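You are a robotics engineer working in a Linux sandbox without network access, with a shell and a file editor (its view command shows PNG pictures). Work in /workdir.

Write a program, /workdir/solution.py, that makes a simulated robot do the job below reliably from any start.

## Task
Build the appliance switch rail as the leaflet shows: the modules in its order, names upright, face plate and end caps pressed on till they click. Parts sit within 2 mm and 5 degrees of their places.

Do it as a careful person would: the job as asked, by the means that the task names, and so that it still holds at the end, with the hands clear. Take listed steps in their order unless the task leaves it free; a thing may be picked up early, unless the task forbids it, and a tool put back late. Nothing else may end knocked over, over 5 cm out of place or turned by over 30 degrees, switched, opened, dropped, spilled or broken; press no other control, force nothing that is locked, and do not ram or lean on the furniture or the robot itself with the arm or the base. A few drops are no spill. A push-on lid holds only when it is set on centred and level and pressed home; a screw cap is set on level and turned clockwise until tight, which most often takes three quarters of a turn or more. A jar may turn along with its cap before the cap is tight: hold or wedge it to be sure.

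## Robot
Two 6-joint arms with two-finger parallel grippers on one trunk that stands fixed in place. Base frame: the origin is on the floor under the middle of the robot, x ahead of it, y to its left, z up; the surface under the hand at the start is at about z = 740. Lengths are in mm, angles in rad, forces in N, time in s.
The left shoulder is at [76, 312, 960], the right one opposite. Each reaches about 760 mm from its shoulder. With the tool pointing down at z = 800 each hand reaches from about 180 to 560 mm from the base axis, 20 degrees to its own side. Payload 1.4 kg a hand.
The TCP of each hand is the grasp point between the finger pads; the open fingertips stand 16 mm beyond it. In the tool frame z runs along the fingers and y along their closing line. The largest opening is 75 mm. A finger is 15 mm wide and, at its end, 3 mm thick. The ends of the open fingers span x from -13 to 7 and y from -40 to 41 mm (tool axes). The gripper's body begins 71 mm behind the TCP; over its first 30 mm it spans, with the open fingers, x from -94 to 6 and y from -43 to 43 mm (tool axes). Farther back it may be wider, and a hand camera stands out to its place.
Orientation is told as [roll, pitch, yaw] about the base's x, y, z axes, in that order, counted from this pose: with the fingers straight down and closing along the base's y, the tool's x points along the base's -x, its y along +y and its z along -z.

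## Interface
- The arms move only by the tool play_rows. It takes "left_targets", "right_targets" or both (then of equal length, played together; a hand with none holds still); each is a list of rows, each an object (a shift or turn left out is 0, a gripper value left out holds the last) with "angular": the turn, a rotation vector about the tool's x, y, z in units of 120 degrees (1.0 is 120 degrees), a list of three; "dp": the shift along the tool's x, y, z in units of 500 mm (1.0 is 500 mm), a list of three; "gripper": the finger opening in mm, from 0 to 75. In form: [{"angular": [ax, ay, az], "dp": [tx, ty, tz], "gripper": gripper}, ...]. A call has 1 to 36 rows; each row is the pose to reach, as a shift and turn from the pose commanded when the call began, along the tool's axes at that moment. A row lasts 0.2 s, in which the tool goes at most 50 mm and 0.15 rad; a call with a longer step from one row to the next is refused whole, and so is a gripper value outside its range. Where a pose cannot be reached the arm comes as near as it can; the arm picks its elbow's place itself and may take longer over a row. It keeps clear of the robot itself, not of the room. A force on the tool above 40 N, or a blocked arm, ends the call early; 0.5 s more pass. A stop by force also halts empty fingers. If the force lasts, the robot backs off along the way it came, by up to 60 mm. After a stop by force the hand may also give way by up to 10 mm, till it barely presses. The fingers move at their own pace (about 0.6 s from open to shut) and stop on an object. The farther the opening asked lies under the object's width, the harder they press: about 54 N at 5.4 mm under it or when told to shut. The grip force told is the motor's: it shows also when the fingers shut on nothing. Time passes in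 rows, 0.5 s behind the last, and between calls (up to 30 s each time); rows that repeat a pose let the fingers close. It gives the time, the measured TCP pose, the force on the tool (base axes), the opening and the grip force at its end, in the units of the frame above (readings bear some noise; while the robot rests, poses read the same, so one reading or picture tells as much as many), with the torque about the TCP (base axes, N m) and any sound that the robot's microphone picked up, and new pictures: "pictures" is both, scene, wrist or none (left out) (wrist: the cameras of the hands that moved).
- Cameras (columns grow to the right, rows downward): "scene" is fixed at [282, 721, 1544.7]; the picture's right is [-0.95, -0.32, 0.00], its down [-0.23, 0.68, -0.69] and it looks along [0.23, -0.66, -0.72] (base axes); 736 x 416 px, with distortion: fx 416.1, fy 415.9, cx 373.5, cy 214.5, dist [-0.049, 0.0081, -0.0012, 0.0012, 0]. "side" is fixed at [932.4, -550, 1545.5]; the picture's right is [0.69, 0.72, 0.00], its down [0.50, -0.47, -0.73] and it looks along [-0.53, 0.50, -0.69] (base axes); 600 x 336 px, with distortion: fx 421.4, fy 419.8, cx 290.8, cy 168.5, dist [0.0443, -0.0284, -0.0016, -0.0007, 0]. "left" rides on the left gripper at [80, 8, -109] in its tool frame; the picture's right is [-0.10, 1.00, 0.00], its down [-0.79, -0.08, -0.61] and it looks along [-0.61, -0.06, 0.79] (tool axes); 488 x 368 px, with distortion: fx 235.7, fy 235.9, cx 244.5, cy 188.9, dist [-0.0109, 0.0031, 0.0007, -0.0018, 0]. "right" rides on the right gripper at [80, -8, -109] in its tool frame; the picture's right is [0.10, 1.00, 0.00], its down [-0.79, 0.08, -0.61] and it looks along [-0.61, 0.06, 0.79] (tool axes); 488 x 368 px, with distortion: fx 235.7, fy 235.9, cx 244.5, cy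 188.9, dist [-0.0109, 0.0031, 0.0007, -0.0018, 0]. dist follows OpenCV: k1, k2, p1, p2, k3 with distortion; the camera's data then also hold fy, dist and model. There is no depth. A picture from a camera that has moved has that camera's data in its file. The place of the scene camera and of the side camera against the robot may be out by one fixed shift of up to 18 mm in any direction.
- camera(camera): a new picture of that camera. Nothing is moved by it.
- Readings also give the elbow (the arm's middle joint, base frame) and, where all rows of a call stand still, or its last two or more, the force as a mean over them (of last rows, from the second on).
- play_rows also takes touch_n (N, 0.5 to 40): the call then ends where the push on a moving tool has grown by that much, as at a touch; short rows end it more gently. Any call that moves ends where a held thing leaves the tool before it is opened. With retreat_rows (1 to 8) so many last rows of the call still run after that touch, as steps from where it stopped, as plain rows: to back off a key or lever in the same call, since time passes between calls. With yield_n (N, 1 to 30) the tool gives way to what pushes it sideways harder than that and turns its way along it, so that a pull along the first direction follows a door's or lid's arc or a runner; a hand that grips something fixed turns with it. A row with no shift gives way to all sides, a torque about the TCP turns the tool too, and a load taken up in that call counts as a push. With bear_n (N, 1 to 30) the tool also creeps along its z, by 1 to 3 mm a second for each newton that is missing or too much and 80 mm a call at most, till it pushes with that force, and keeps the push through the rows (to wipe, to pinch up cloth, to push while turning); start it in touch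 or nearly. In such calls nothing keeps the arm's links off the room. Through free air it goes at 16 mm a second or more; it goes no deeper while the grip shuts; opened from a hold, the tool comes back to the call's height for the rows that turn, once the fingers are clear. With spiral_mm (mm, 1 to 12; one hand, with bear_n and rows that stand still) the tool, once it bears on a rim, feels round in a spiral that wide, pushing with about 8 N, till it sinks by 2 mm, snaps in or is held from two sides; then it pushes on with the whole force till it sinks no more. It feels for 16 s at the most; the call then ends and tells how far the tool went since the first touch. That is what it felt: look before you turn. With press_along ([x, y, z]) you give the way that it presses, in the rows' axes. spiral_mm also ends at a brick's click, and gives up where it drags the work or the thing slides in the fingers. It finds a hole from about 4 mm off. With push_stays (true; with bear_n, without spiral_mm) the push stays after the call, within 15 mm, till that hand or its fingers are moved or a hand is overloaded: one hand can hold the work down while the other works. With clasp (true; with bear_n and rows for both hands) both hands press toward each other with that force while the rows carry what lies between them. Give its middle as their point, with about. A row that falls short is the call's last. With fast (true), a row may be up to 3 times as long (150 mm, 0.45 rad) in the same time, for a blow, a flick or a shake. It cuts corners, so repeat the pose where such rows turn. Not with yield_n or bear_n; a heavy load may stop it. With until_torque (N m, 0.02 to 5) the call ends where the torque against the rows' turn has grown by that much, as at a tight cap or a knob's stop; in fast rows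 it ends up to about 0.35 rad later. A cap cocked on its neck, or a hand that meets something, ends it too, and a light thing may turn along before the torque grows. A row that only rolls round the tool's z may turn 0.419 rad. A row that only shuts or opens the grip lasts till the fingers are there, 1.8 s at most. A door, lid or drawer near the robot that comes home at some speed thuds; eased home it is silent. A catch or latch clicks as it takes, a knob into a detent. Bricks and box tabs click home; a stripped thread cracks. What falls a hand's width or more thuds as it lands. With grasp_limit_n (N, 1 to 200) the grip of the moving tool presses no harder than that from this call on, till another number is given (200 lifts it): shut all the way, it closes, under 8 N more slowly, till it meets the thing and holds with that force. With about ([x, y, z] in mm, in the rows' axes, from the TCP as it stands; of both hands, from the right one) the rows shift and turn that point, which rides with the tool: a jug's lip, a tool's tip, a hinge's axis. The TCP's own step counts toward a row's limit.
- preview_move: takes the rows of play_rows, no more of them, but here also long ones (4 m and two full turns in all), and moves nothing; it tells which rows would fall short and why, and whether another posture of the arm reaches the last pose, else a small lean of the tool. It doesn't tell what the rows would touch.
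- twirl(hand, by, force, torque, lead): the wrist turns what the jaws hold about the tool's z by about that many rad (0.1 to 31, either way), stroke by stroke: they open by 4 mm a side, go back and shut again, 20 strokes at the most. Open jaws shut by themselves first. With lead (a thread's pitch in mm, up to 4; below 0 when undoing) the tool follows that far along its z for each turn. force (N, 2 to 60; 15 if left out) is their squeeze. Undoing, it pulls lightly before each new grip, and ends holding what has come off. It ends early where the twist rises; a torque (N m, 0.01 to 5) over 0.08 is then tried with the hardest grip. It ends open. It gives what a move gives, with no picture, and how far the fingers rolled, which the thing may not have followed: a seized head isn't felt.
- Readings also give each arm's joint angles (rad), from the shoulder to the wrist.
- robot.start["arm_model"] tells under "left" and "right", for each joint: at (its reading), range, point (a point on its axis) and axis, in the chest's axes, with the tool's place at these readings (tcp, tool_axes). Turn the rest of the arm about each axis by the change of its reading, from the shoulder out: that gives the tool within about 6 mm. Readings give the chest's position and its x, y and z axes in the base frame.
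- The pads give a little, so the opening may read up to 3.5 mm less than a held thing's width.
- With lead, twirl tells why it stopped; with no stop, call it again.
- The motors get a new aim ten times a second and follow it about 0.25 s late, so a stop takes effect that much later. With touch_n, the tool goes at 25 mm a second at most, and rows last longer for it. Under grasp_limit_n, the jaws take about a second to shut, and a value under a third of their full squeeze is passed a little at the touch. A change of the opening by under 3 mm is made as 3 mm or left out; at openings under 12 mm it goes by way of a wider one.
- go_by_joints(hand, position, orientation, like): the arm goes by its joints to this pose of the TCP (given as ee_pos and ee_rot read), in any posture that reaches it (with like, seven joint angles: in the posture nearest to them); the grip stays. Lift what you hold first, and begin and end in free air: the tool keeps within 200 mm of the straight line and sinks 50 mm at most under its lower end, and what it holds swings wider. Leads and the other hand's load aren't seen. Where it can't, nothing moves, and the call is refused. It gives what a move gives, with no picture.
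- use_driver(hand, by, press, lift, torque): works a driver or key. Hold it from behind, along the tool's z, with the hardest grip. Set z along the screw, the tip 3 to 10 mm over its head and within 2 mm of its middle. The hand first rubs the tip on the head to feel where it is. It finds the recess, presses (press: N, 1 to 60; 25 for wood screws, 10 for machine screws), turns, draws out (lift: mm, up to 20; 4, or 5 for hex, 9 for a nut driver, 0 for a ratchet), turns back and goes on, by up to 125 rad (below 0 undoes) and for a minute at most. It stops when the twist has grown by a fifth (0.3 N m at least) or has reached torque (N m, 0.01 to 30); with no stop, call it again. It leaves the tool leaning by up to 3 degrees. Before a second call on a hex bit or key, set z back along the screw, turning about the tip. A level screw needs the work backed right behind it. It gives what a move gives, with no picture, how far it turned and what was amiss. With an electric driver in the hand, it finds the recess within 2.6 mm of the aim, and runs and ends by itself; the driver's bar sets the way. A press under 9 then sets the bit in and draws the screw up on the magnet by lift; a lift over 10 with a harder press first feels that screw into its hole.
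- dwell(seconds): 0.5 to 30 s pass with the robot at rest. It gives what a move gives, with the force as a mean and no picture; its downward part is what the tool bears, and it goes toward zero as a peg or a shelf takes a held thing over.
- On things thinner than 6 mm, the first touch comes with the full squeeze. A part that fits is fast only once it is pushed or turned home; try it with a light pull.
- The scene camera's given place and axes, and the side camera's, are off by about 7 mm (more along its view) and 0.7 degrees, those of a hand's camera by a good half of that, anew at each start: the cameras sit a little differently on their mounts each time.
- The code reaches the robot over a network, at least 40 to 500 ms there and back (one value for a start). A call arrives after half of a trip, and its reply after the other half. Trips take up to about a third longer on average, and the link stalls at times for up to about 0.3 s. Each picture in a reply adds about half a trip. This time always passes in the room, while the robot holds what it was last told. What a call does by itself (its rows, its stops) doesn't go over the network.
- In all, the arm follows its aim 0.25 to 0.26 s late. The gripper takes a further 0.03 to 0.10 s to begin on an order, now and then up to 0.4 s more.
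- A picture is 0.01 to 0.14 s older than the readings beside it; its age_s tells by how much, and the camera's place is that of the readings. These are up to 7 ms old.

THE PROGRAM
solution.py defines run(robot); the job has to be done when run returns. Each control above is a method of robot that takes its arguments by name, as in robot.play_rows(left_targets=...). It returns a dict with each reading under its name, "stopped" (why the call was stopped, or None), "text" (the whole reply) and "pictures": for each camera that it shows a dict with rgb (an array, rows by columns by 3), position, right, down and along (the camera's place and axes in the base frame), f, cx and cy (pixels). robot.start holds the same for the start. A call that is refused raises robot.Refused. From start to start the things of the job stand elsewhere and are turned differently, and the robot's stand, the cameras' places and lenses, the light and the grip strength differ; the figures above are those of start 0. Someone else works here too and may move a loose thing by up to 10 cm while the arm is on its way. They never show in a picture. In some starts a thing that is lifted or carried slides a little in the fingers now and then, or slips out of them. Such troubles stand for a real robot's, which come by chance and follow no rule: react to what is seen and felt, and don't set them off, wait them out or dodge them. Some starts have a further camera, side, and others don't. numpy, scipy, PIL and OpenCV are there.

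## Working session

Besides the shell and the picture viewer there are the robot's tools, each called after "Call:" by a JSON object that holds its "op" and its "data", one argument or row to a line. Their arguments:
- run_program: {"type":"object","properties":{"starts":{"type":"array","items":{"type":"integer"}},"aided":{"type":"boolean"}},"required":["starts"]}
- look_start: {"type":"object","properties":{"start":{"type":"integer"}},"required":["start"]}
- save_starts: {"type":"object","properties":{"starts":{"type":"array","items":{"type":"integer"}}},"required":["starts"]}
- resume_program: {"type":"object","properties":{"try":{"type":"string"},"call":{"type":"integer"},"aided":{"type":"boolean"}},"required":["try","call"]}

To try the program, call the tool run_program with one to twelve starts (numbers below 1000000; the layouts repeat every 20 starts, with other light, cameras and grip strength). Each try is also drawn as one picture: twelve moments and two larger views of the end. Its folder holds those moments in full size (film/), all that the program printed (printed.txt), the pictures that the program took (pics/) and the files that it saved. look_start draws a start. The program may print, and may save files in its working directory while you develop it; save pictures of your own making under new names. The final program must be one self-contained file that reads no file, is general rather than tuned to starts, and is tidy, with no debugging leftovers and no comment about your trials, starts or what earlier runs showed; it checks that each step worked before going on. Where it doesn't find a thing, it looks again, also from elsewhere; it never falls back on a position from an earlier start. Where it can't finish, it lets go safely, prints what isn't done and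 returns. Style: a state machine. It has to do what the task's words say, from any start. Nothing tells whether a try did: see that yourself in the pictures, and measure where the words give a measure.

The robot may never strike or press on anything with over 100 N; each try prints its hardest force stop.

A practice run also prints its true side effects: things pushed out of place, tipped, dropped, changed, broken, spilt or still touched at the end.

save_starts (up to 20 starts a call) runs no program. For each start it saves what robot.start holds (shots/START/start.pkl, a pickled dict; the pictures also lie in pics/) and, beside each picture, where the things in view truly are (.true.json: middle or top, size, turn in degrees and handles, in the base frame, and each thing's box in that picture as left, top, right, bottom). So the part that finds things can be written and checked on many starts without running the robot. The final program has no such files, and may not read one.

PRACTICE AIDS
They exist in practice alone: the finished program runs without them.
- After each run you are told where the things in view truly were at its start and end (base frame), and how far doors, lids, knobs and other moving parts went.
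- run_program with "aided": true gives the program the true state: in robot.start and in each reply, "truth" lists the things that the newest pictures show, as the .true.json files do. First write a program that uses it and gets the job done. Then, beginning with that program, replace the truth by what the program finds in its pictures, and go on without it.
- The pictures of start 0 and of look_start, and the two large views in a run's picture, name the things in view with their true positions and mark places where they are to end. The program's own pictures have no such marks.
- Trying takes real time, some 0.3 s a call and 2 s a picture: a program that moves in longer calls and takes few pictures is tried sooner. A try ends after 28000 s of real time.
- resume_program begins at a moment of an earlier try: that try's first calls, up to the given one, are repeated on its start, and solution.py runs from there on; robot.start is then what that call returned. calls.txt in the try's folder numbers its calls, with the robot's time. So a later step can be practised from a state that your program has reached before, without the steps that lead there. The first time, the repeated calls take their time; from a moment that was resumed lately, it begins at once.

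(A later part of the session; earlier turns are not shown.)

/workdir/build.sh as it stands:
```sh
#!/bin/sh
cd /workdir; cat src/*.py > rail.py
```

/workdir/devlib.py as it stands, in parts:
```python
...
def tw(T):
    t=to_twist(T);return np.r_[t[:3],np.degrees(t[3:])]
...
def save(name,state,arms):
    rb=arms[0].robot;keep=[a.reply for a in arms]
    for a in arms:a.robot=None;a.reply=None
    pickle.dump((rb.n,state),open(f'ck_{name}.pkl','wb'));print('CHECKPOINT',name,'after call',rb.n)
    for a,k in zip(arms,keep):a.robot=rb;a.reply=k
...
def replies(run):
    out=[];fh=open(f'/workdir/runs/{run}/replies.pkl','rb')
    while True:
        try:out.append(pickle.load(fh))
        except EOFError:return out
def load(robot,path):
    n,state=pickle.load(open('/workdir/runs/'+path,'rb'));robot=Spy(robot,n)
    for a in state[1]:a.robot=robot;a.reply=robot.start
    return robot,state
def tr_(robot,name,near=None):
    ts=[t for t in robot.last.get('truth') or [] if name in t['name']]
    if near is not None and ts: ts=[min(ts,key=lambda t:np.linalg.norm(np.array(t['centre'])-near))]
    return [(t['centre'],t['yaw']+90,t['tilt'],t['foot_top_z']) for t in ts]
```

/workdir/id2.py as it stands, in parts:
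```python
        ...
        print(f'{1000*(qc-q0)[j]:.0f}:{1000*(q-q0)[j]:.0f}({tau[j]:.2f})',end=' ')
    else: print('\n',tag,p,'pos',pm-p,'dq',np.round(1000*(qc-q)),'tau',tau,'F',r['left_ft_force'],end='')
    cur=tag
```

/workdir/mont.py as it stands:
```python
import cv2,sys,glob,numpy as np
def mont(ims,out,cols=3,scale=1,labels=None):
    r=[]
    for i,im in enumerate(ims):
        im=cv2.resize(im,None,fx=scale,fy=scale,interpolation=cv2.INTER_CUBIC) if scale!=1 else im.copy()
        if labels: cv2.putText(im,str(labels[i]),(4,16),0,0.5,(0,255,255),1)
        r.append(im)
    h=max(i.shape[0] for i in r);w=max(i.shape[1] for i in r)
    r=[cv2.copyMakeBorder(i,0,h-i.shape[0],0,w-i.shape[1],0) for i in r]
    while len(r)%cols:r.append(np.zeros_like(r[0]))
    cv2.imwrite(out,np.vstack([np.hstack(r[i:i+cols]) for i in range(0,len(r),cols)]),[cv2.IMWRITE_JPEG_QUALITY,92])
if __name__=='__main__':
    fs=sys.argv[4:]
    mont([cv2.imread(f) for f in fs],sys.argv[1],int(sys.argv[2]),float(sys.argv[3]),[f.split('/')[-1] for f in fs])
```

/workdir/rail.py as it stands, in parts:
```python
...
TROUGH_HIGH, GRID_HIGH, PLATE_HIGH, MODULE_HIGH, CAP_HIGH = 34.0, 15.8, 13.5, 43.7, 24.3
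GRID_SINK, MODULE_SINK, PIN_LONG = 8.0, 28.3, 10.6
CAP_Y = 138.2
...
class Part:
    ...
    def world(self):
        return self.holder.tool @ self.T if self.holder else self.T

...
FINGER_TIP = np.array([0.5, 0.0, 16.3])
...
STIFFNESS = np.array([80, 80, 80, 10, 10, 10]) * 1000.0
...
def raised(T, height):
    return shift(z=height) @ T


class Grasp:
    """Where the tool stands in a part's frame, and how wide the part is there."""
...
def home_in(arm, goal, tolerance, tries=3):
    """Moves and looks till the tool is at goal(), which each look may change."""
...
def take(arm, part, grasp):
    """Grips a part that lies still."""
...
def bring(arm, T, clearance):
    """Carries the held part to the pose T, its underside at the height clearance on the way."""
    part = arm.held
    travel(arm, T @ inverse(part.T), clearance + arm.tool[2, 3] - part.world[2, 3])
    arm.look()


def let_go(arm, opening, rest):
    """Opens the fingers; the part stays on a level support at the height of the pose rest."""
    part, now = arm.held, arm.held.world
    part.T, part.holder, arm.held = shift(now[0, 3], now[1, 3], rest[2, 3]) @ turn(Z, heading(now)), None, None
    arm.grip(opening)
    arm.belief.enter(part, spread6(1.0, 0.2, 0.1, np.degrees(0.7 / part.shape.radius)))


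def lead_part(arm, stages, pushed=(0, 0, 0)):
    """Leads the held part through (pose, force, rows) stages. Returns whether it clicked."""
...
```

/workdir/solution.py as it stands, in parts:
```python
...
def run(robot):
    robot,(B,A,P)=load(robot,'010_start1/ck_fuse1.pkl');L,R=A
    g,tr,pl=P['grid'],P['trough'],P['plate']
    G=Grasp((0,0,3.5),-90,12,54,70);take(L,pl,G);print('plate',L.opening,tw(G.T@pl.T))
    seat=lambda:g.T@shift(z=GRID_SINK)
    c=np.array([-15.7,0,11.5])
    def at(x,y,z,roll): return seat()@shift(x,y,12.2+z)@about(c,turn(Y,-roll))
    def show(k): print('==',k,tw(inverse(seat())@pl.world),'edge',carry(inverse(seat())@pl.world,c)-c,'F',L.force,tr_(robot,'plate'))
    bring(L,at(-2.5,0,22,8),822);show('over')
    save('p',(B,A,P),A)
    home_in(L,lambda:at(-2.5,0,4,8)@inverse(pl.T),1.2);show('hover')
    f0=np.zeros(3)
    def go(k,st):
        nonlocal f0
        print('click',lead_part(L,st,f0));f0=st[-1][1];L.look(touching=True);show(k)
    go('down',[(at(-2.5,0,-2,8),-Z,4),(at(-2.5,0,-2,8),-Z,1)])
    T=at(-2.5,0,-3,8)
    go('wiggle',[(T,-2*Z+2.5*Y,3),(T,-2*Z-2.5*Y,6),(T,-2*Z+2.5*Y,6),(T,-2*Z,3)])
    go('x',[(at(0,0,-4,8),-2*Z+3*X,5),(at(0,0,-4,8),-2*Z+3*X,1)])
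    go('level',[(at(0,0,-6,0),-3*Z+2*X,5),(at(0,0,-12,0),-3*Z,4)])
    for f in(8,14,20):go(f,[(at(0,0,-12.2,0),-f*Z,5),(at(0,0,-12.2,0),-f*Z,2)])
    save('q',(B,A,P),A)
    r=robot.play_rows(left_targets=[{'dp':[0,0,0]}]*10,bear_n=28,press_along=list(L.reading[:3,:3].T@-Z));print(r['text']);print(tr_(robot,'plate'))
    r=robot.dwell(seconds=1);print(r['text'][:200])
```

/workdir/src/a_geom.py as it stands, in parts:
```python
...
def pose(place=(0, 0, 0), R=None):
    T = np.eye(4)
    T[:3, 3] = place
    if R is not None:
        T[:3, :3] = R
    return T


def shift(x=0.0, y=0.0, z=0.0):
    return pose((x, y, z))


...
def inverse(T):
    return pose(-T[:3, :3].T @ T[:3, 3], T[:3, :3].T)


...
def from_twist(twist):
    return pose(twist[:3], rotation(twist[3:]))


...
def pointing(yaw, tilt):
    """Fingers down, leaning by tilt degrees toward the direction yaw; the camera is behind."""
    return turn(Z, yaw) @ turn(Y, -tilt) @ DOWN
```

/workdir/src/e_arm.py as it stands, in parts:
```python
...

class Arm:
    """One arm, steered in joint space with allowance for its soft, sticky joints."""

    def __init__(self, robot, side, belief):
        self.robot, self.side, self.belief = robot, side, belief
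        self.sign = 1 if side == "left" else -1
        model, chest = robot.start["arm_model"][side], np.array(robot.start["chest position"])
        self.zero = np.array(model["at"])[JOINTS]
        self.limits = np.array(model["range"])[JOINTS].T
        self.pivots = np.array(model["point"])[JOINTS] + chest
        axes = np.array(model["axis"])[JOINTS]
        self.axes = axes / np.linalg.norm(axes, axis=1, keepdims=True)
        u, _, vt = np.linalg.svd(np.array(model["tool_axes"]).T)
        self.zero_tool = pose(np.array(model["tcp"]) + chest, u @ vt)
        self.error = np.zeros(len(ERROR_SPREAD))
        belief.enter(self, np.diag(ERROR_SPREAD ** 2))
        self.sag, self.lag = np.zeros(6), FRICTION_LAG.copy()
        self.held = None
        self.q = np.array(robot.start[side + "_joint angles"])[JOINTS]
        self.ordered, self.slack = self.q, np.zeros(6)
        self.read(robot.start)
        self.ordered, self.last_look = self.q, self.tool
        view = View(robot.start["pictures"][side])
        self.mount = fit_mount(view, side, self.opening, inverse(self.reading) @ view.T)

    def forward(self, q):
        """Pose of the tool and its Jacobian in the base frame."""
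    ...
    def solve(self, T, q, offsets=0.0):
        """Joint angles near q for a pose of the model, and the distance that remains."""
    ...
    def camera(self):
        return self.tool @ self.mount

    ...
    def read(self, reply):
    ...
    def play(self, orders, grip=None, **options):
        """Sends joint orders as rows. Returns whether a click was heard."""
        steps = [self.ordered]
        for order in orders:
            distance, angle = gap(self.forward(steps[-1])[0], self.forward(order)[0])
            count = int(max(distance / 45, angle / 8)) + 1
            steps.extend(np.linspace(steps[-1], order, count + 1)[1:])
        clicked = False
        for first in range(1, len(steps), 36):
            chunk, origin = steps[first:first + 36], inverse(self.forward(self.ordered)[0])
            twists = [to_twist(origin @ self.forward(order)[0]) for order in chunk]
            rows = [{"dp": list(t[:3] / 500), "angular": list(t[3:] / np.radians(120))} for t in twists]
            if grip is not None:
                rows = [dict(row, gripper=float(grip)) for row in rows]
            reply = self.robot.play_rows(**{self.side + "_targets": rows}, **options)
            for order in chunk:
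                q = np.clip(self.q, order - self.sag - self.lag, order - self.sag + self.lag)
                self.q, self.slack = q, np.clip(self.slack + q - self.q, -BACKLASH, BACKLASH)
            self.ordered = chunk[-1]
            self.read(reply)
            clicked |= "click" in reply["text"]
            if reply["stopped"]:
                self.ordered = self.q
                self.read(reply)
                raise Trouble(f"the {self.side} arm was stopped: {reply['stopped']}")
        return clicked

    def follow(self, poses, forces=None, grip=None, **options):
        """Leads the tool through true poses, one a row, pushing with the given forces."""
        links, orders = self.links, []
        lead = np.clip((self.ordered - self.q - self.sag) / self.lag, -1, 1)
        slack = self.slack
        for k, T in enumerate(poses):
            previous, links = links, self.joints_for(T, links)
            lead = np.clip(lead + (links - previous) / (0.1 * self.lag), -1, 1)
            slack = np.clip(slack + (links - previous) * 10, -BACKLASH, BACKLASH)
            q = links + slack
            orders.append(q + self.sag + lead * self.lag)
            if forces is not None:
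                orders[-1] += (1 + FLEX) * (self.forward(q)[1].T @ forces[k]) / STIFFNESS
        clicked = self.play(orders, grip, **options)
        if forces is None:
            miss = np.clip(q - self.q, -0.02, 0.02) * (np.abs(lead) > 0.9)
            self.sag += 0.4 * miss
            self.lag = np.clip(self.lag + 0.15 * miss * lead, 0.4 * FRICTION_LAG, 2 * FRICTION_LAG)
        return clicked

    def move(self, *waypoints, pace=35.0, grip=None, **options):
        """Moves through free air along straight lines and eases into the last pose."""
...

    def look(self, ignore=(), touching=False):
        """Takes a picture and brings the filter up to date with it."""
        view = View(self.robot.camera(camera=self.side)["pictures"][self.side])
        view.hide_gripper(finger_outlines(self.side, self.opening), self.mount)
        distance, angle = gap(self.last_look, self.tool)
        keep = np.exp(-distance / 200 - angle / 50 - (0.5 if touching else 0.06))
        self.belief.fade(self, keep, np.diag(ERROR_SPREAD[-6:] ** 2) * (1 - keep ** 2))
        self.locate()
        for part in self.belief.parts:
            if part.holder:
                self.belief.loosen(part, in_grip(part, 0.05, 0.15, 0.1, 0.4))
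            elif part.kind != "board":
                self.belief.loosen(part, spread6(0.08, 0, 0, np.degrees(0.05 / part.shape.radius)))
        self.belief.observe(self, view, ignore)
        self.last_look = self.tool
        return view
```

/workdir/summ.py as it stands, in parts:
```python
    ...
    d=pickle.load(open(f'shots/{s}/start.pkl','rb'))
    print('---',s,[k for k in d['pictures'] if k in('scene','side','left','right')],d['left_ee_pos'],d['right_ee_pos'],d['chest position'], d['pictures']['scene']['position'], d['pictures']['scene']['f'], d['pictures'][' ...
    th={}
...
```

```bash
cd /workdir; ls runs/011_start1/film runs/011_start1/pics | head -60; python3 mont.py v/a.jpg 2 0.6 runs/011_start1/o216.jpg runs/011_start1/o196.jpg runs/010_start1/o002.jpg runs/010_start1/o005.jpg; ls v | head -80; ls runs/010_start1/o*.jpg | head -5
```

```text
runs/011_start1/film:
00_0s.png
01_28s.png
02_49s.png
03_77s.png
04_104s.png
05_131s.png
06_169s.png
07_198s.png
08_248s.png
09_312s.png
10_371s.png
11_440s.png

runs/011_start1/pics:
226_left.json
226_left.png
228_left.json
228_left.png
231_left.json
231_left.png
234_left.json
234_left.png
236_left.json
236_left.png
238_left.json
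238_left.png
240_left.json
240_left.png
242_left.json
242_left.png
245_left.json
245_left.png
247_left.json
247_left.png
249_left.json
249_left.png
251_left.json
251_left.png
253_left.json
253_left.png
255_left.json
255_left.png
V.pkl
V2.pkl
V3.pkl
a.jpg
a.png
fing.pkl
m.jpg
m2.jpg
scenes0.jpg
scenes1.jpg
runs/010_start1/o002.jpg
runs/010_start1/o005.jpg
runs/010_start1/o007.jpg
runs/010_start1/o009.jpg
runs/010_start1/o011.jpg
```

View /workdir/v/a.jpg

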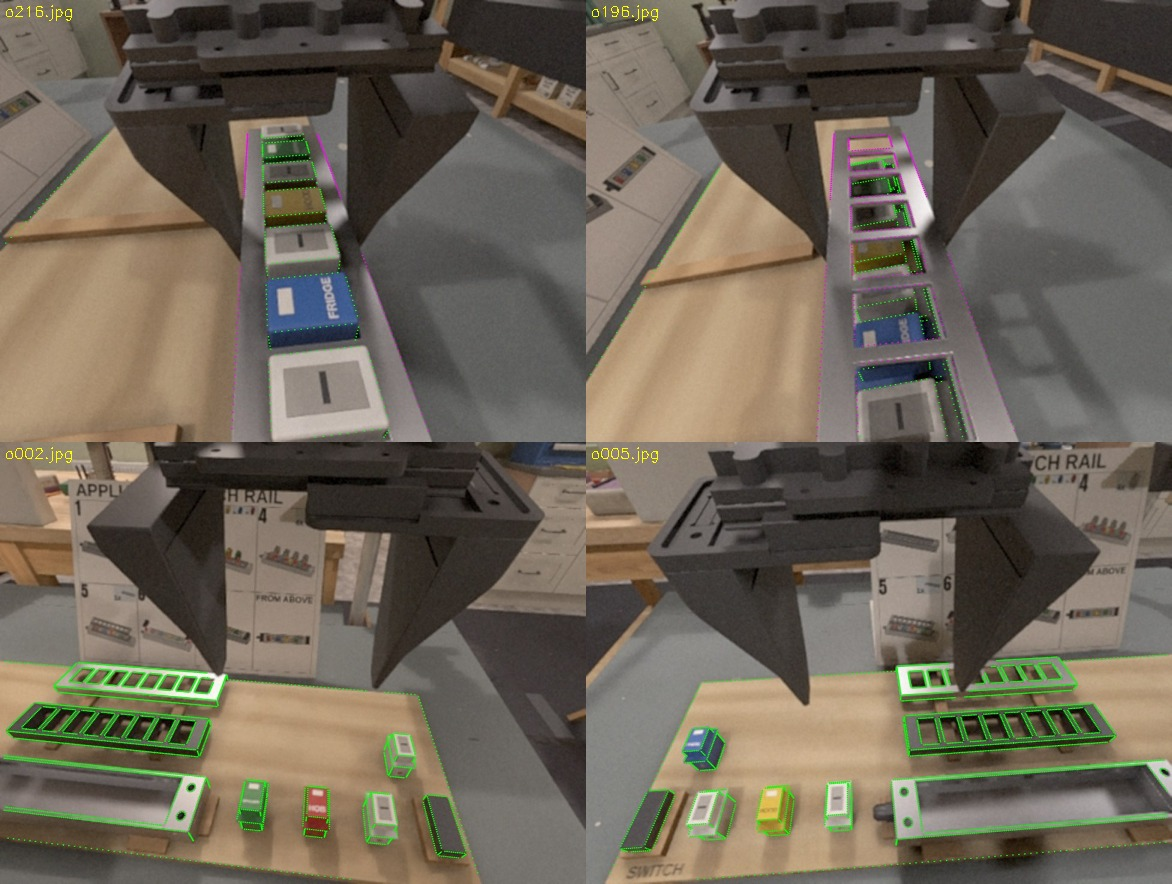

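```bash
cd /workdir; cat > t2.py <<'EOF'
from devlib import *
np.set_printoptions(precision=1,suppress=True,linewidth=200)
n,(B,A,P)=pickle.load(open('runs/010_start1/ck_fuse1.pkl','rb'));L=A[0]
cmd=L.forward(L.ordered)[0];o=L.ordered
for k,name,kw,r in replies('011_start1'):
    if name=='play_rows' and 'left_targets' in kw:
        row=kw['left_targets'][-1]
        cmd=cmd@from_twist(np.r_[np.array(row['dp'])*500,np.array(row.get('angular',[0,0,0]))*np.radians(120)])
        o=L.solve(cmd,o)[0]
    if 'left_ee_pos' not in r: continue
    L.read(r)
    W=np.r_[r['left_ft_force'],np.array(r['left_ft_torque'])*1000]
    J=L.forward(L.q)[1]
    print(k,name,'stretch',(o-L.q)*1000,'wrench',-(J.T@W)/STIFFNESS*1000)
print(L.sag*1000,L.lag*1000)
EOF
python3 t2.py
```

```text
190 play_rows stretch [-0.3 10.7  7.9 -9.3 -6.7 -3.2] wrench [ 1.5  2.9  2.2  0.3 -8.3  0.6]
192 play_rows stretch [ 2.8 11.1  1.  -2.4 -4.9  2.5] wrench [  4.8   2.3   0.9  -2.6 -17.9  -2.3]
194 play_rows stretch [ 2.9 10.4  1.6 -1.  -4.2  2.3] wrench [  2.3   2.3  -1.5 -20.1 -18.2  -1.7]
195 play_rows stretch [  6.1  10.1 -15.8   2.8   9.    7.9] wrench [  1.9  -8.9 -13.4 -66.9  -1.2  -5.6]
197 play_rows stretch [ 4.3  6.3 -5.3 -1.5 10.3  4.8] wrench [ 0.2  1.3  4.1 26.2  0.4  8.7]
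199 play_rows stretch [  3.2 -20.9  -6.3 -11.5   7.8   5.3] wrench [  3.8 -12.   -9.9 -29.7  -4.4  -1.1]
201 play_rows stretch [ -2.6 -22.9   2.8  -8.    4.5  -2. ] wrench [-3.8 -3.9  3.8 42.  14.9  5. ]
203 play_rows stretch [-0.6 -2.8  0.1 -1.5 -1.4 -0. ] wrench [ 0.5 -2.8  3.6 37.3  1.7  4.3]
205 play_rows stretch [ 1.8  2.7  5.3  4.8  4.  -0.5] wrench [-9.7  5.   7.9 46.  35.8  2. ]
207 play_rows stretch [-10.5   4.7 -11.1 -51.3  26.8  -3. ] wrench [  -8.7  -10.1  -20.2 -114.    24.8  -15.9]
209 play_rows stretch [-1.6 26.  10.3  6.6  0.5 -0.1] wrench [-2.2 30.6 21.7 35.4  7.7  4.4]
211 play_rows stretch [ 3.5 49.7 17.7 30.6 10.6 -0.9] wrench [-1.9 52.  34.  67.5 15.6  1.8]
213 play_rows stretch [ 3.2 82.  45.9 40.7  6.7  0.7] wrench [ 11.9  76.4  40.1  37.8 -34.7   8.3]
215 play_rows stretch [  2.4 107.   58.4  70.6   1.8   2.3] wrench [  6.7 103.8  61.   49.2  -6.1  -0.1]
217 play_rows stretch [  1.3 112.3  30.1 102.8   2.4   3. ] wrench [ -0.8 144.6  87.1  75.9  15.7   3.1]
218 dwell stretch [  1.3 111.8  31.1 101.6   2.7   2.2] wrench [  5.  147.   88.9  85.3  10.9   5.4]
[ 1.9 -0.3 -6.4  1.8 -0.1  1.5] [ 2.5 11.3  7.7  7.2  5.   5.8]
```

```bash
cd /workdir; sed -i 's/clicked |= "click" in reply\["text"\]/clicked |= heard_click(reply)/' src/e_arm.py; python3 - <<'EOF'
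s=open('/workdir/src/e_arm.py').read()
s=s.replace('''class Arm:
    """One arm''','''def heard_click(reply):
    return any(line.startswith("heard") and ("snap" in line or "click" in line) for line in reply["text"].split("\\n"))


class Arm:
    """One arm''')
s=s.replace('''    def look(self, ignore=(), touching=False):''','''    def bear(self, force):
        """Presses straight down with a force. Returns whether a click was heard."""
        aim, before = self.forward(self.ordered)[0], self.force[2]
        reply = self.robot.play_rows(**{self.side + "_targets": [{"dp": [0.0, 0.0, 0.0]}] * 10},
                                     bear_n=force, press_along=list(aim[:3, :3].T @ -Z))
        height = self.reading[2, 3]
        self.read(reply)
        J = self.forward(self.q)[1]
        stiffness = np.linalg.inv((J / STIFFNESS) @ J.T)[2, 2]
        crept = height - self.reading[2, 3] + (self.force[2] - before) / stiffness
        self.ordered = self.q if reply["stopped"] else self.solve(shift(z=-crept) @ aim, self.ordered)[0]
        self.read(reply)
        print("crept", crept, stiffness, self.force)
        return heard_click(reply)

    def look(self, ignore=(), touching=False):''')
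open('/workdir/src/e_arm.py','w').write(s)
EOF
./build.sh
cat > solution.py <<'EOF'
import sys;sys.path.insert(0,'/workdir')
from devlib import *
def run(robot):
    robot,(B,A,P)=load(robot,'011_start1/ck_q.pkl');L,R=A
    g,tr,pl=P['grid'],P['trough'],P['plate']
    seat=lambda:g.T@shift(z=GRID_SINK)
    print('snap',L.bear(28),tr_(robot,'plate'))
    lead_part(L,[(pl.world,0*Z,6),(pl.world,0*Z,1)],-25*Z);print('relaxed',L.force,(L.ordered-L.q)*1000,L.sag*1000)
    lead_part(L,[(pl.world,6*Z,4),(pl.world,6*Z,2)]);print('pull',L.force,tr_(robot,'plate'));L.look(touching=True);print(tw(inverse(seat())@pl.world))
    lead_part(L,[(pl.world,0*Z,3)],6*Z)
    let_go(L,70,seat());L.move(raised(L.tool,35),pace=14);print('free',(L.ordered-L.q)*1000,L.sag*1000,L.lag*1000);L.look()
    T=L.reading
    r=robot.go_by_joints(hand='left',position=list(T[:3,3]+(0,0,10)),orientation=L.reply['left_ee_rot'],like=L.reply['left_joint angles']);print('asked',T[:3,3]+(0,0,10),L.reply['left_ee_rot']);print(r['text'][:300])
    L.ordered=L.solve(raised(T,10),L.q)[0];L.read(r);print('after go',(L.ordered-L.q)*1000)
    for k in range(2):
        goal=raised(L.tool,10);L.move(goal,pace=14);print('miss',tw(inverse(goal)@L.tool),(L.ordered-L.q)*1000,L.sag*1000)
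    L.look()
    cap=P['capL']
    G=Grasp((0,0,14.5),-90,25,53,70)
    take(L,cap,G);print('cap',L.opening,tw(G.T@cap.T))
    seatc=lambda:tr.T@shift(0,CAP_Y,TROUGH_HIGH-PIN_LONG)
    bring(L,raised(seatc(),35),822)
    save('c',(B,A,P),A)
    # right camera looks at the held cap
    R.move(shift(400,20,900)@pointing(50,20));R.look();robot.camera(camera='right')
    print(tr_(robot,'cap'))
    home_in(L,lambda:raised(seatc(),PIN_LONG+4)@inverse(cap.T),1.0);print(tw(inverse(seatc())@cap.world),tr_(robot,'cap'))
    R.look()
    save('d',(B,A,P),A)
EOF
```

```text
(no output)
```

Call:
{"op": "resume_program", "data": {
  "try": "runs/011_start1",
  "call": 216,
  "aided": true
}}

```text
start 1: the program crashed; ended at 456 s after 12 calls; force stops 0; side effects: none; picture: runs/012_start1/film.png
truly, at the start (base frame, mm): module grid middle [571.0, 45.0, 768.0], turned -90.0 degrees; red hob module middle [493.0, -225.0, 774.0], turned -90.0 degrees; white fuse module middle [493.0, 250.0, 774.0], turned -90.0 degrees; blue fridge module middle [568.0, 415.0, 774.0], turned -90.0 degrees; white fuse module middle [493.0, 380.0, 774.0], turned -90.0 degrees; yellow hood module middle [493.0, 315.0, 774.0], turned -90.0 degrees; white fuse module middle [568.0, -325.0, 774.0], turned -90.0 degrees; green washer module middle [493.0, -160.0, 774.0], turned -90.0 degrees; white fuse module middle [493.0, -290.0, 774.0], turned -90.0 degrees; face plate middle [656.0, 45.0, 767.0], turned -90.0 degrees; end cap middle [493.0, 445.0, 766.0], turned -90.0 degrees; end cap middle [493.0, -355.0, 766.0], turned -90.0 degrees; aluminium trough middle [484.0, 56.0, 769.0], turned -90.0 degrees; switch kit board middle [568.0, 45.0, 751.0], turned -90.0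 degrees
truly, at the end (base frame, mm): module grid middle [484.0, 46.0, 786.0], turned -90.0 degrees; red hob module middle [484.0, 144.0, 788.0], turned -90.0 degrees; white fuse module middle [484.0, 116.0, 788.0], turned -90.0 degrees; blue fridge module middle [484.0, 88.0, 788.0], turned -90.0 degrees; white fuse module middle [484.0, 60.0, 788.0], turned -90.0 degrees; yellow hood module middle [484.0, 32.0, 788.0], turned -90.0 degrees; white fuse module middle [484.0, -52.0, 788.0], turned -90.0 degrees; green washer module middle [484.0, -24.0, 788.0], turned -90.0 degrees; white fuse module middle [484.0, 4.0, 788.0], turned -90.0 degrees; face plate middle [484.0, 46.0, 793.0], turned -90.0 degrees; end cap middle [493.0, 445.0, 766.0], turned -90.0 degrees; end cap middle [493.0, -355.0, 766.0], turned -90.0 degrees; aluminium trough middle [484.0, 56.0, 769.0], turned -90.0 degrees; switch kit board middle [568.0, 45.0, 751.0], turned -90.0 degrees; switch rail leaflet middle [813.0, -9.0, 873.0], turned -89.0 degrees
0.0])]
look 220 left corr [-2.6 -0.6  1.4  0.1 -0.1  0.1] board:32/0.97 plate:162/0.98 fuse1:44/0.95 blue:54/0.96 fuse2:50/0.96 yellow:48/1.00 fuse3:17/1.00 green:46/0.87 fuse4:46/0.89 cpu 0.2
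[-0.4 -1.2 -1.2 -0.4  0.   0.1]
free [  2.2 -20.  -33.   32.2  -3.1   1.2] [  0.3  -7.6 -14.4   6.5   0.7   0.4] [ 2.4 12.5 10.7  9.5  5.5  5. ]
look 224 left corr [ 0.4 -0.5 -0.4 -0.1  0.  -0. ] board:48/0.94 plate:254/0.94 fuse1:24/1.00 blue:52/0.94 fuse2:52/0.98 yellow:50/0.96 fuse3:47/0.94 green:49/0.80 fuse4:48/0.96 cpu 0.4
asked [489.5  23.3 855.1] [0.14, -0.277, -1.641]
time_s: 451.3
left_ee_pos: [488.7, 24.4, 849.9]
left_ee_rot: [0.132, -0.274, -1.639]
left_ft_force: [-0.8, -0.2, 0.5]
left_ft_torque: [0.0, 0.0, 0.04]
left_grip_width: 69.6
left_gripper_force: 0.0
left_joint angles: [0.588, 0.867, 0.0, 1.096, 0.923, 1.403, -1.011]
left_elbow: [243.9, 177.0, 1131.0]

after go [ 1.4 -7.1 -6.6  5.4  1.6  1.2]
miss [-3.6  2.4 -8.9 -0.7 -0.3  0.1] [  0.3 -10.   -5.9   1.   -1.2  -0. ] [ 0.3 -3.6 -6.7  0.5  0.7  0.4]
miss [-1.4  1.8 -3.1 -0.3 -0.3  0.1] [  1.2 -13.7  -2.9   2.1  -0.2   1. ] [ 0.3 -3.2 -2.1 -1.8  0.7  0.4]
look 228 left corr [-0.2 -0.6 -0.5 -0.1  0.   0.1] board:127/0.80 trough:29/1.00 plate:303/0.88 blue:52/0.96 fuse2:52/0.88 yellow:52/0.90 fuse3:48/0.92 green:50/0.92 fuse4:50/1.00 cpu 0.2
Traceback (most recent call last):
  File "solution.py", line 20, in run
    take(L,cap,G);print('cap',L.opening,tw(G.T@cap.T))
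    ~~~~^^^^^^^^^
  File "/workdir/rail.py", line 822, in take
    travel(arm, raised(part.T @ grasp.T, 35), 860, grip=grasp.opening)
    ~~~~~~^^^^^^^^^^^^^^^^^^^^^^^^^^^^^^^^^^^^^^^^^^^^^^^^^^^^^^^^^^^^
  File "/workdir/rail.py", line 807, in travel
    arm.move(*waypoints, arm.eased(goal), grip=grip)
    ~~~~~~~~^^^^^^^^^^^^^^^^^^^^^^^^^^^^^^^^^^^^^^^^
  File "/workdir/rail.py", line 744, in move
    self.follow(poses, grip=grip, **options)
    ~~~~~~~~~~~^^^^^^^^^^^^^^^^^^^^^^^^^^^^^
  File "/workdir/rail.py", line 718, in follow
    previous, links = links, self.joints_for(T, links)
                             ~~~~~~~~~~~~~~~^^^^^^^^^^
  File "/workdir/rail.py", line 635, in joints_for
    raise OutOfReach(f"the {self.side} hand can't reach {T[:3, 3].round()}")
rail.OutOfReach: the left hand can't reach [492. 451. 860.]
```

```bash
cd /workdir; cut -c1-200 runs/012_start1/printed.txt | head -8; cat > t3.py <<'EOF'
from devlib import *
n,(B,A,P)=pickle.load(open('runs/011_start1/ck_q.pkl','rb'));L,R=A
print(L.limits,R.limits)
for arm,x,y,z in[(L,493,445,768),(L,493,445,830),(L,484,183,790),(L,484,183,830),(R,493,-355,768),(R,484,-93,790),(R,484,-93,830)]:
  for yaw in(-90,90):
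    out=[]
    for tilt in(-10,0,10,20,25,30,40):
        T=shift(x,y,z)@pointing(yaw*arm.sign,tilt)@pose(-FINGER_TIP)
        q,miss=arm.solve(T,arm.zero);out.append(f'{tilt}:{q[2]:.2f}/{q[3]:.2f}/{q[5]:.2f}'+('!' if miss>.5 else ' '))
    print(arm.side,x,y,z,yaw*arm.sign,' '.join(out))
EOF
python3 t3.py
```

```text
   [call 217 ] heard: snap
crept 19.036870478248257 0.4418596257905011 [ 0.6  1.3 24.2]
snap True [([484.0, 46.0, 793.0], 0.0, 0, [786.0, 800.0])]
relaxed [-0.4  1.7  3. ] [ 5.2 11.2 -8.1  6.4 -2.8  3.8] [ 0.8 -7.8 -7.4 -1.5  0.7  0.4]
pull [ 2.2 -0.7 -2.1] [([484.0, 46.0, 793.0], 0.0, 0, [786.0, 800.0])]
look 220 left corr [-2.6 -0.6  1.4  0.1 -0.1  0.1] board:32/0.97 plate:162/0.98 fuse1:44/0.95 blue:54/0.96 fuse2:50/0.96 yellow:48/1.00 fuse3:17/1.00 green:46/0.87 fuse4:46/0.89 cpu 0.2
[-0.4 -1.2 -1.2 -0.4  0.   0.1]
free [  2.2 -20.  -33.   32.2  -3.1   1.2] [  0.3  -7.6 -14.4   6.5   0.7   0.4] [ 2.4 12.5 10.7  9.5  5.5  5. ]
[[-2.6 -1.5  0.  -1.5  0.  -2.1]
 [ 3.   2.1  3.1  1.5  3.1  2.1]] [[-2.6 -1.5  0.  -1.5  0.  -2.1]
 [ 3.   2.1  3.1  1.5  3.1  2.1]]
left 493 445 768 -90 -10:1.48/0.79/-1.73  0:1.42/0.88/-1.80  10:1.33/0.98/-1.87  20:1.20/1.12/-1.96  25:1.12/1.20/-2.00  30:1.03/1.29/-2.06  40:0.77/1.52/-2.06!
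left 493 445 768 90 -10:1.05/1.11/1.09  0:1.21/0.98/1.16  10:1.33/0.87/1.22  20:1.42/0.78/1.27  25:1.46/0.75/1.30  30:1.49/0.72/1.33  40:1.54/0.67/1.39 
left 493 445 830 -90 -10:1.40/0.98/-1.73  0:1.32/1.07/-1.80  10:1.22/1.17/-1.87  20:1.08/1.31/-1.96  25:1.00/1.39/-2.00  30:0.90/1.48/-2.06  40:0.57/1.54/-2.06!
left 493 445 830 90 -10:0.93/1.30/1.09  0:1.09/1.17/1.16  10:1.22/1.06/1.22  20:1.32/0.98/1.27  25:1.36/0.94/1.30  30:1.40/0.91/1.33  40:1.46/0.86/1.39 
left 484 183 790 -90 -10:1.21/1.08/-1.14  0:1.33/0.97/-1.21  10:1.42/0.89/-1.27  20:1.49/0.83/-1.33  25:1.52/0.80/-1.37  30:1.54/0.78/-1.40  40:1.57/0.76/-1.47 
left 484 183 790 90 -10:1.54/0.83/1.67  0:1.49/0.90/1.74  10:1.42/0.98/1.82  20:1.32/1.10/1.90  25:1.26/1.16/1.95  30:1.19/1.24/2.00  40:1.01/1.42/2.06!
left 484 183 830 -90 -10:1.13/1.20/-1.14  0:1.25/1.10/-1.21  10:1.35/1.02/-1.27  20:1.42/0.95/-1.33  25:1.45/0.93/-1.37  30:1.48/0.91/-1.40  40:1.51/0.89/-1.47 
left 484 183 830 90 -10:1.48/0.96/1.67  0:1.42/1.03/1.74  10:1.34/1.11/1.82  20:1.24/1.22/1.90  25:1.18/1.29/1.95  30:1.11/1.36/2.00  40:0.93/1.54/2.06!
right 493 -355 768 90 -10:1.50/0.82/-1.52  0:1.50/0.84/-1.59  10:1.47/0.88/-1.67  20:1.42/0.95/-1.75  25:1.38/0.99/-1.80  30:1.34/1.05/-1.85  40:1.22/1.18/-1.97 
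right 493 -355 768 -90 -10:1.35/0.94/1.27  0:1.42/0.88/1.34  10:1.47/0.84/1.41  20:1.50/0.82/1.49  25:1.50/0.82/1.52  30:1.50/0.83/1.56  40:1.48/0.87/1.66 
right 484 -93 790 90 -10:0.71/1.34/-0.98  0:0.99/1.13/-1.04  10:1.18/0.97/-1.09  20:1.33/0.83/-1.13  25:1.39/0.77/-1.15  30:1.45/0.71/-1.17  40:1.54/0.60/-1.21 
right 484 -93 790 -90 -10:1.44/0.84/1.88  0:1.32/0.97/1.94  10:1.17/1.13/2.01  20:0.97/1.31/2.06! 25:0.84/1.43/2.06! 30:0.66/1.54/2.06! 40:0.03/1.54/2.06!
right 484 -93 830 90 -10:0.56/1.50/-0.98  0:0.89/1.26/-1.04  10:1.10/1.10/-1.09  20:1.25/0.96/-1.13  25:1.32/0.90/-1.15  30:1.38/0.84/-1.17  40:1.49/0.73/-1.21 
right 484 -93 830 -90 -10:1.37/0.97/1.88  0:1.25/1.10/1.94  10:1.09/1.25/2.01  20:0.87/1.45/2.06! 25:0.72/1.54/2.06! 30:0.41/1.54/2.06! 40:0.52/1.52/2.06!
```

```bash
cd /workdir; python3 - <<'EOF'
s=open('/workdir/src/e_arm.py').read()
s=s.replace('''        print("crept", crept, stiffness, self.force)
        return heard_click(reply)
''','''        self.adrift = True
        return heard_click(reply)

    def settle(self):
        """After a press the robot's aim is known only roughly; a move by the joints sets it anew."""
        if self.adrift:
            reply = self.robot.go_by_joints(hand=self.side, position=self.reply[self.side + "_ee_pos"],
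                                            orientation=self.reply[self.side + "_ee_rot"],
                                            like=self.reply[self.side + "_joint angles"])
            self.ordered, self.adrift = self.q, False
            self.read(reply)
''')
s=s.replace("        if forces is None:\n            miss","        if forces is None and not self.adrift:\n            miss")
s=s.replace("        self.held = None\n        self.q =","        self.held, self.adrift = None, False\n        self.q =")
open('/workdir/src/e_arm.py','w').write(s)
EOF
./build.sh
cat > solution.py <<'EOF'
import sys;sys.path.insert(0,'/workdir')
from devlib import *
def run(robot):
    robot,(B,A,P)=load(robot,'011_start1/ck_q.pkl');L,R=A;L.adrift=R.adrift=False
    g,tr,pl=P['grid'],P['trough'],P['plate']
    seat=lambda:g.T@shift(z=GRID_SINK)
    print('snap',L.bear(28),tr_(robot,'plate'))
    lead_part(L,[(pl.world,0*Z,6),(pl.world,0*Z,1)],-25*Z);print('relaxed',L.force,(L.ordered-L.q)*1000,L.sag*1000)
    let_go(L,70,seat());L.move(raised(L.tool,35),pace=14);print('free',(L.ordered-L.q)*1000,L.sag*1000,L.lag*1000)
    L.settle();print('after go',(L.ordered-L.q)*1000)
    for k in range(2):
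        goal=raised(L.tool,10);L.move(goal,pace=14);print('miss',tw(inverse(goal)@L.tool),(L.ordered-L.q)*1000,L.sag*1000)
    L.look()
    save('b',(B,A,P),A)
    cap=P['capL']
    G=Grasp((0,0,14.5),-90,15,53,70)
    take(L,cap,G);print('cap',L.opening,tw(G.T@cap.T))
    seatc=lambda:tr.T@shift(0,CAP_Y,TROUGH_HIGH-PIN_LONG)
    bring(L,raised(seatc(),35),822)
    save('c',(B,A,P),A)
    print(tr_(robot,'cap'))
    home_in(L,lambda:raised(seatc(),PIN_LONG+4)@inverse(cap.T),1.0);print(tw(inverse(seatc())@cap.world),tr_(robot,'cap'))
    save('d',(B,A,P),A)
EOF
```

```text
(no output)
```

Call:
{"op": "resume_program", "data": {
  "try": "runs/011_start1",
  "call": 216,
  "aided": true
}}

```text
start 1: the program ran to its end; ended at 471 s after 19 calls; force stops 0; side effects: rail end0 is still touched; picture: runs/013_start1/film.png
truly, at the start (base frame, mm): module grid middle [571.0, 45.0, 768.0], turned -90.0 degrees; red hob module middle [493.0, -225.0, 774.0], turned -90.0 degrees; white fuse module middle [493.0, 250.0, 774.0], turned -90.0 degrees; blue fridge module middle [568.0, 415.0, 774.0], turned -90.0 degrees; white fuse module middle [493.0, 380.0, 774.0], turned -90.0 degrees; yellow hood module middle [493.0, 315.0, 774.0], turned -90.0 degrees; white fuse module middle [568.0, -325.0, 774.0], turned -90.0 degrees; green washer module middle [493.0, -160.0, 774.0], turned -90.0 degrees; white fuse module middle [493.0, -290.0, 774.0], turned -90.0 degrees; face plate middle [656.0, 45.0, 767.0], turned -90.0 degrees; end cap middle [493.0, 445.0, 766.0], turned -90.0 degrees; end cap middle [493.0, -355.0, 766.0], turned -90.0 degrees; aluminium trough middle [484.0, 56.0, 769.0], turned -90.0 degrees; switch kit board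 middle [568.0, 45.0, 751.0], turned -90.0 degrees
truly, at the end (base frame, mm): module grid middle [485.0, 46.0, 786.0], turned -90.0 degrees; red hob module middle [484.0, 144.0, 788.0], turned -90.0 degrees; white fuse module middle [484.0, 116.0, 788.0], turned -90.0 degrees; blue fridge module middle [484.0, 88.0, 788.0], turned -90.0 degrees; white fuse module middle [484.0, 60.0, 788.0], turned -90.0 degrees; yellow hood module middle [484.0, 32.0, 788.0], turned -90.0 degrees; white fuse module middle [484.0, -52.0, 788.0], turned -90.0 degrees; green washer module middle [484.0, -24.0, 788.0], turned -90.0 degrees; white fuse module middle [484.0, 4.0, 788.0], turned -90.0 degrees; face plate middle [484.0, 46.0, 793.0], turned -90.0 degrees; end cap middle [484.0, 185.0, 804.0], turned -90.0 degrees; end cap middle [493.0, -355.0, 766.0], turned -90.0 degrees; aluminium trough middle [484.0, 56.0, 769.0], turned -90.0 degrees; switch kit board middle [568.0, 45.0, 751.0], turned -90.0 degrees; switch rail leaflet middle [813.0, -9.0, 873.0], turned -89.0 degrees
   [call 217 ] heard: snap
snap True [([484.0, 46.0, 793.0], 0.0, 0, [786.0, 800.0])]
relaxed [-0.2  1.   2.1] [ 5.3  6.3  1.3 -2.1 -2.9  4.7] [ 0.8 -7.8 -7.4 -1.5  0.7  0.4]
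free [  3.8 -20.4 -24.8  25.   -4.3   4. ] [ 0.8 -7.8 -7.4 -1.5  0.7  0.4] [ 2.6 12.6  8.   6.5  5.5  5. ]
after go [ 1.2 -1.6  1.  -0.5  0.8  1.3]
miss [-1.1  2.2 -2.3 -0.3 -0.1 -0. ] [  2.  -22.7  -1.1  -1.6  -1.3   1. ] [ 0.8 -8.7 -1.7 -4.1  0.7  0.4]
miss [-2.8  1.4 -3.6 -0.4 -0.3  0.1] [ -0.1 -19.4   4.6  -3.9  -2.   -0.1] [ 0.8 -7.8  3.2 -6.2  0.7  0.4]
look 224 left corr [-1.6 -1.5  1.   0.1 -0.1  0.1] board:69/0.96 trough:29/1.00 plate:304/0.91 fuse1:18/1.00 blue:52/0.96 fuse2:52/0.87 yellow:52/0.92 fuse3:48/0.96 green:48/0.75 fuse4:50/0.94 cpu 0.2
CHECKPOINT b after call 224
look 226 left corr [-3.5  2.5 -2.5  0.2 -0.2 -0.3] board:122/0.99 capL:105/0.78 cpu 0.1
look 228 left corr [-0.8  0.7 -0.2  0.  -0.   0.1] board:105/1.00 capL:105/0.81 cpu 0.1
look 230 left corr [-0.3  0.6 -0.2 -0.  -0.   0. ] board:81/1.00 capL:105/0.78 cpu 0.1
cap 52.8 [-0.   0.1  0.1  0.2  0.   0. ]
look 233 left corr [ 1.5 -1.8  1.1 -0.2  0.1  0.4] board:63/0.81 trough:120/0.85 plate:205/0.94 red:21/1.00 fuse1:46/0.98 blue:46/0.93 fuse2:46/1.00 yellow:46/1.00 fuse4:39/1.00 capL:75/0.93 cpu 0.2
CHECKPOINT c after call 233
[([481.0, 186.0, 823.0], -1.0, 1, [810.0, 835.0]), ([493.0, -355.0, 766.0], 0.0, 0, [754.0, 779.0])]
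look 235 left corr [ 0.4  0.5 -0.6 -0.1  0.  -0. ] board:56/0.84 trough:75/0.83 plate:181/0.95 red:50/0.94 fuse1:46/0.93 blue:46/0.93 fuse2:44/1.00 capL:75/0.97 cpu 0.2
[-0.4 -0.1 14.5  0.4 -0.   0.1] [([484.0, 185.0, 804.0], 0.0, 1, [791.0, 817.0]), ([493.0, -355.0, 766.0], 0.0, 0, [754.0, 779.0])]
CHECKPOINT d after call 235
```

```bash
cd /workdir; python3 mont.py v/a.jpg 2 0.65 runs/013_start1/o226.jpg runs/013_start1/o230.jpg runs/013_start1/o233.jpg runs/013_start1/o235.jpg
```

```text
(no output)
```

View /workdir/v/a.jpg

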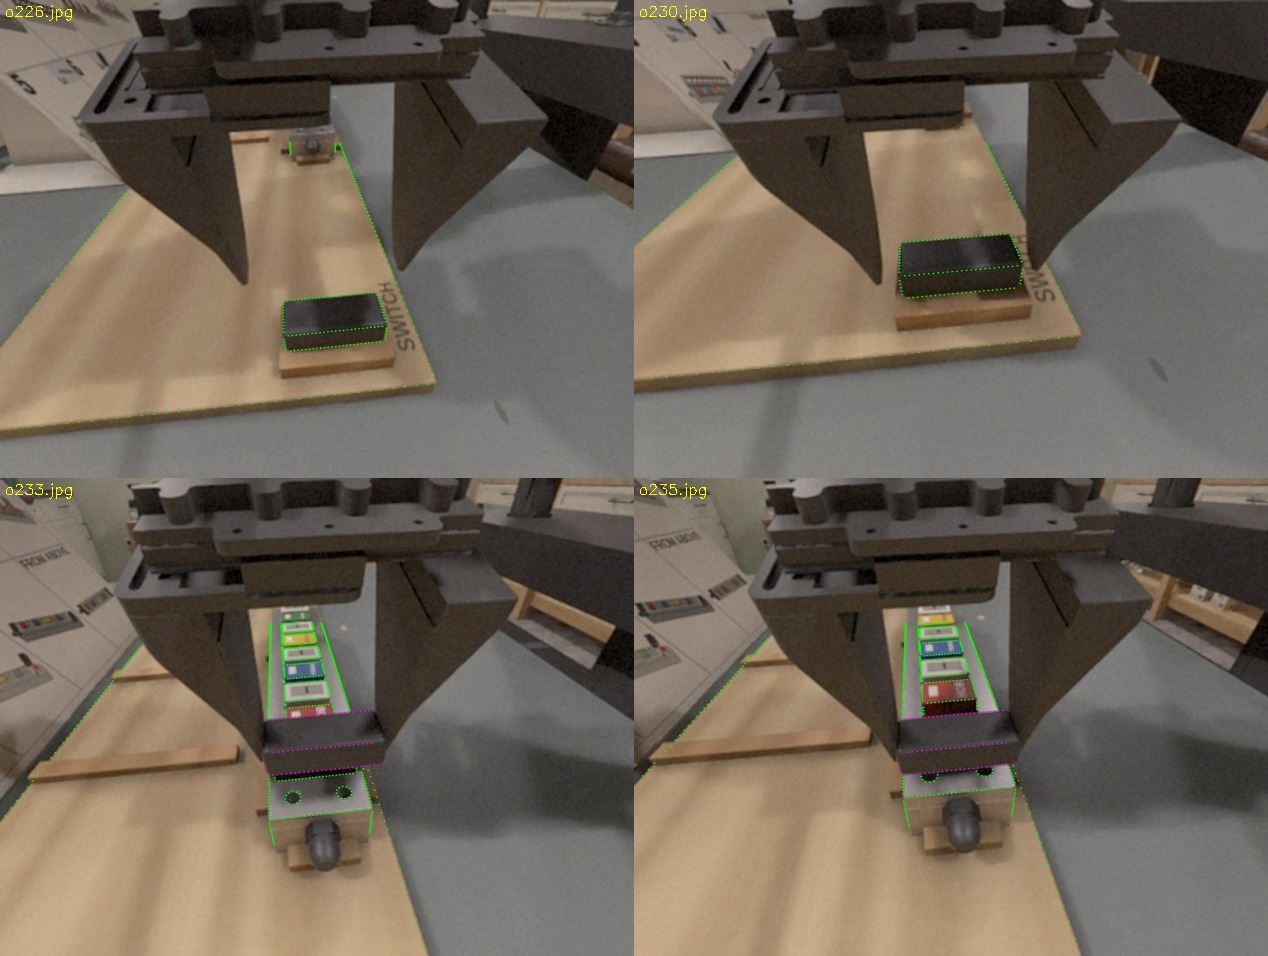

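```bash
cd /workdir; ls runs/013_start1/pics | tail -4; python3 - <<'EOF'
import cv2,glob,numpy as np
f=sorted(glob.glob('/workdir/runs/013_start1/pics/*left.png'))
ims=[]
for g in f[-2:]:
    im=cv2.rotate(cv2.imread(g),cv2.ROTATE_180)[170:300,185:315]
    ims.append(cv2.resize((255*(im/255.)**.55).astype(np.uint8),None,fx=4,fy=4,interpolation=cv2.INTER_CUBIC))
cv2.imwrite('/workdir/v/a.jpg',np.hstack(ims))
EOF
```

```text
276_left.json
276_left.png
278_left.json
278_left.png
```

View /workdir/v/a.jpg

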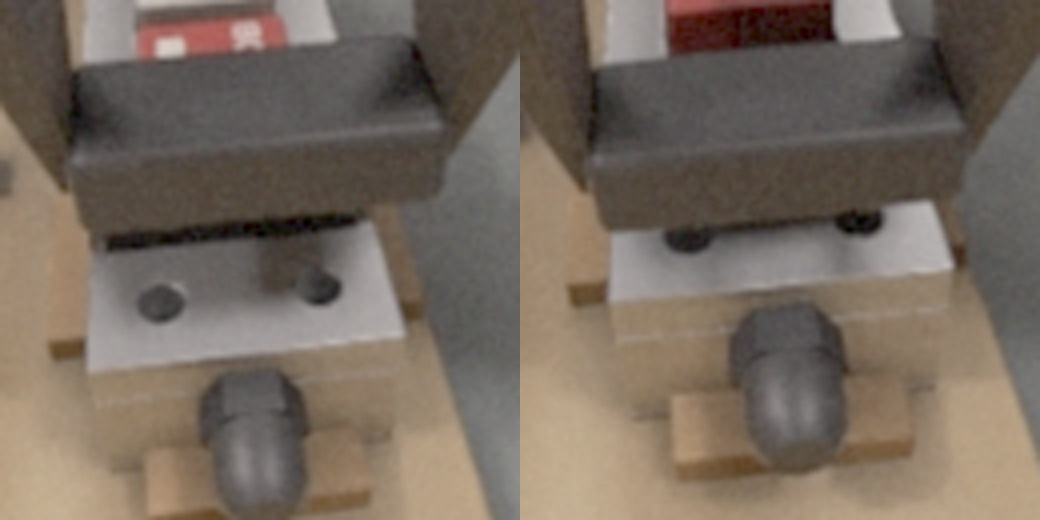

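```bash
cd /workdir; cat > solution.py <<'EOF'
import sys;sys.path.insert(0,'/workdir')
from devlib import *
def run(robot):
    robot,(B,A,P)=load(robot,'013_start1/ck_d.pkl');L,R=A
    tr,cap=P['trough'],P['capL']
    seat=lambda:tr.T@shift(0,CAP_Y,TROUGH_HIGH-PIN_LONG)
    at=lambda x,y,z:seat()@shift(x,y,PIN_LONG+z)
    def show(k): print('==',k,tw(inverse(seat())@cap.world),'F',L.force,tr_(robot,'cap',cap.world[:3,3]))
    for x,y in[(1.5,0),(0,1.5),(-2.5,0),(0,0)]:
        home_in(L,lambda:at(x,y,3)@inverse(cap.T),.6);show(f'hover {x} {y}')
        lead_part(L,[(at(x,y,-1),-1*Z,3),(at(x,y,-4),-3*Z,3),(at(x,y,-4),-3*Z,1)]);L.look(touching=True);show('down')
        if (x,y)!=(0,0): lead_part(L,[(cap.world,0*Z,2),(raised(cap.world,12),0*Z,5)],-3*Z)
    save('e',(B,A,P),A)
    f0=-3*Z
    for f in(6,10,14,18):
        print(lead_part(L,[(seat(),-f*Z,4),(seat(),-f*Z,2)],f0));f0=-f*Z;L.look(touching=True);show(f)
    print(L.bear(28));L.look(touching=True);show('bear')
EOF
```

```text
(no output)
```

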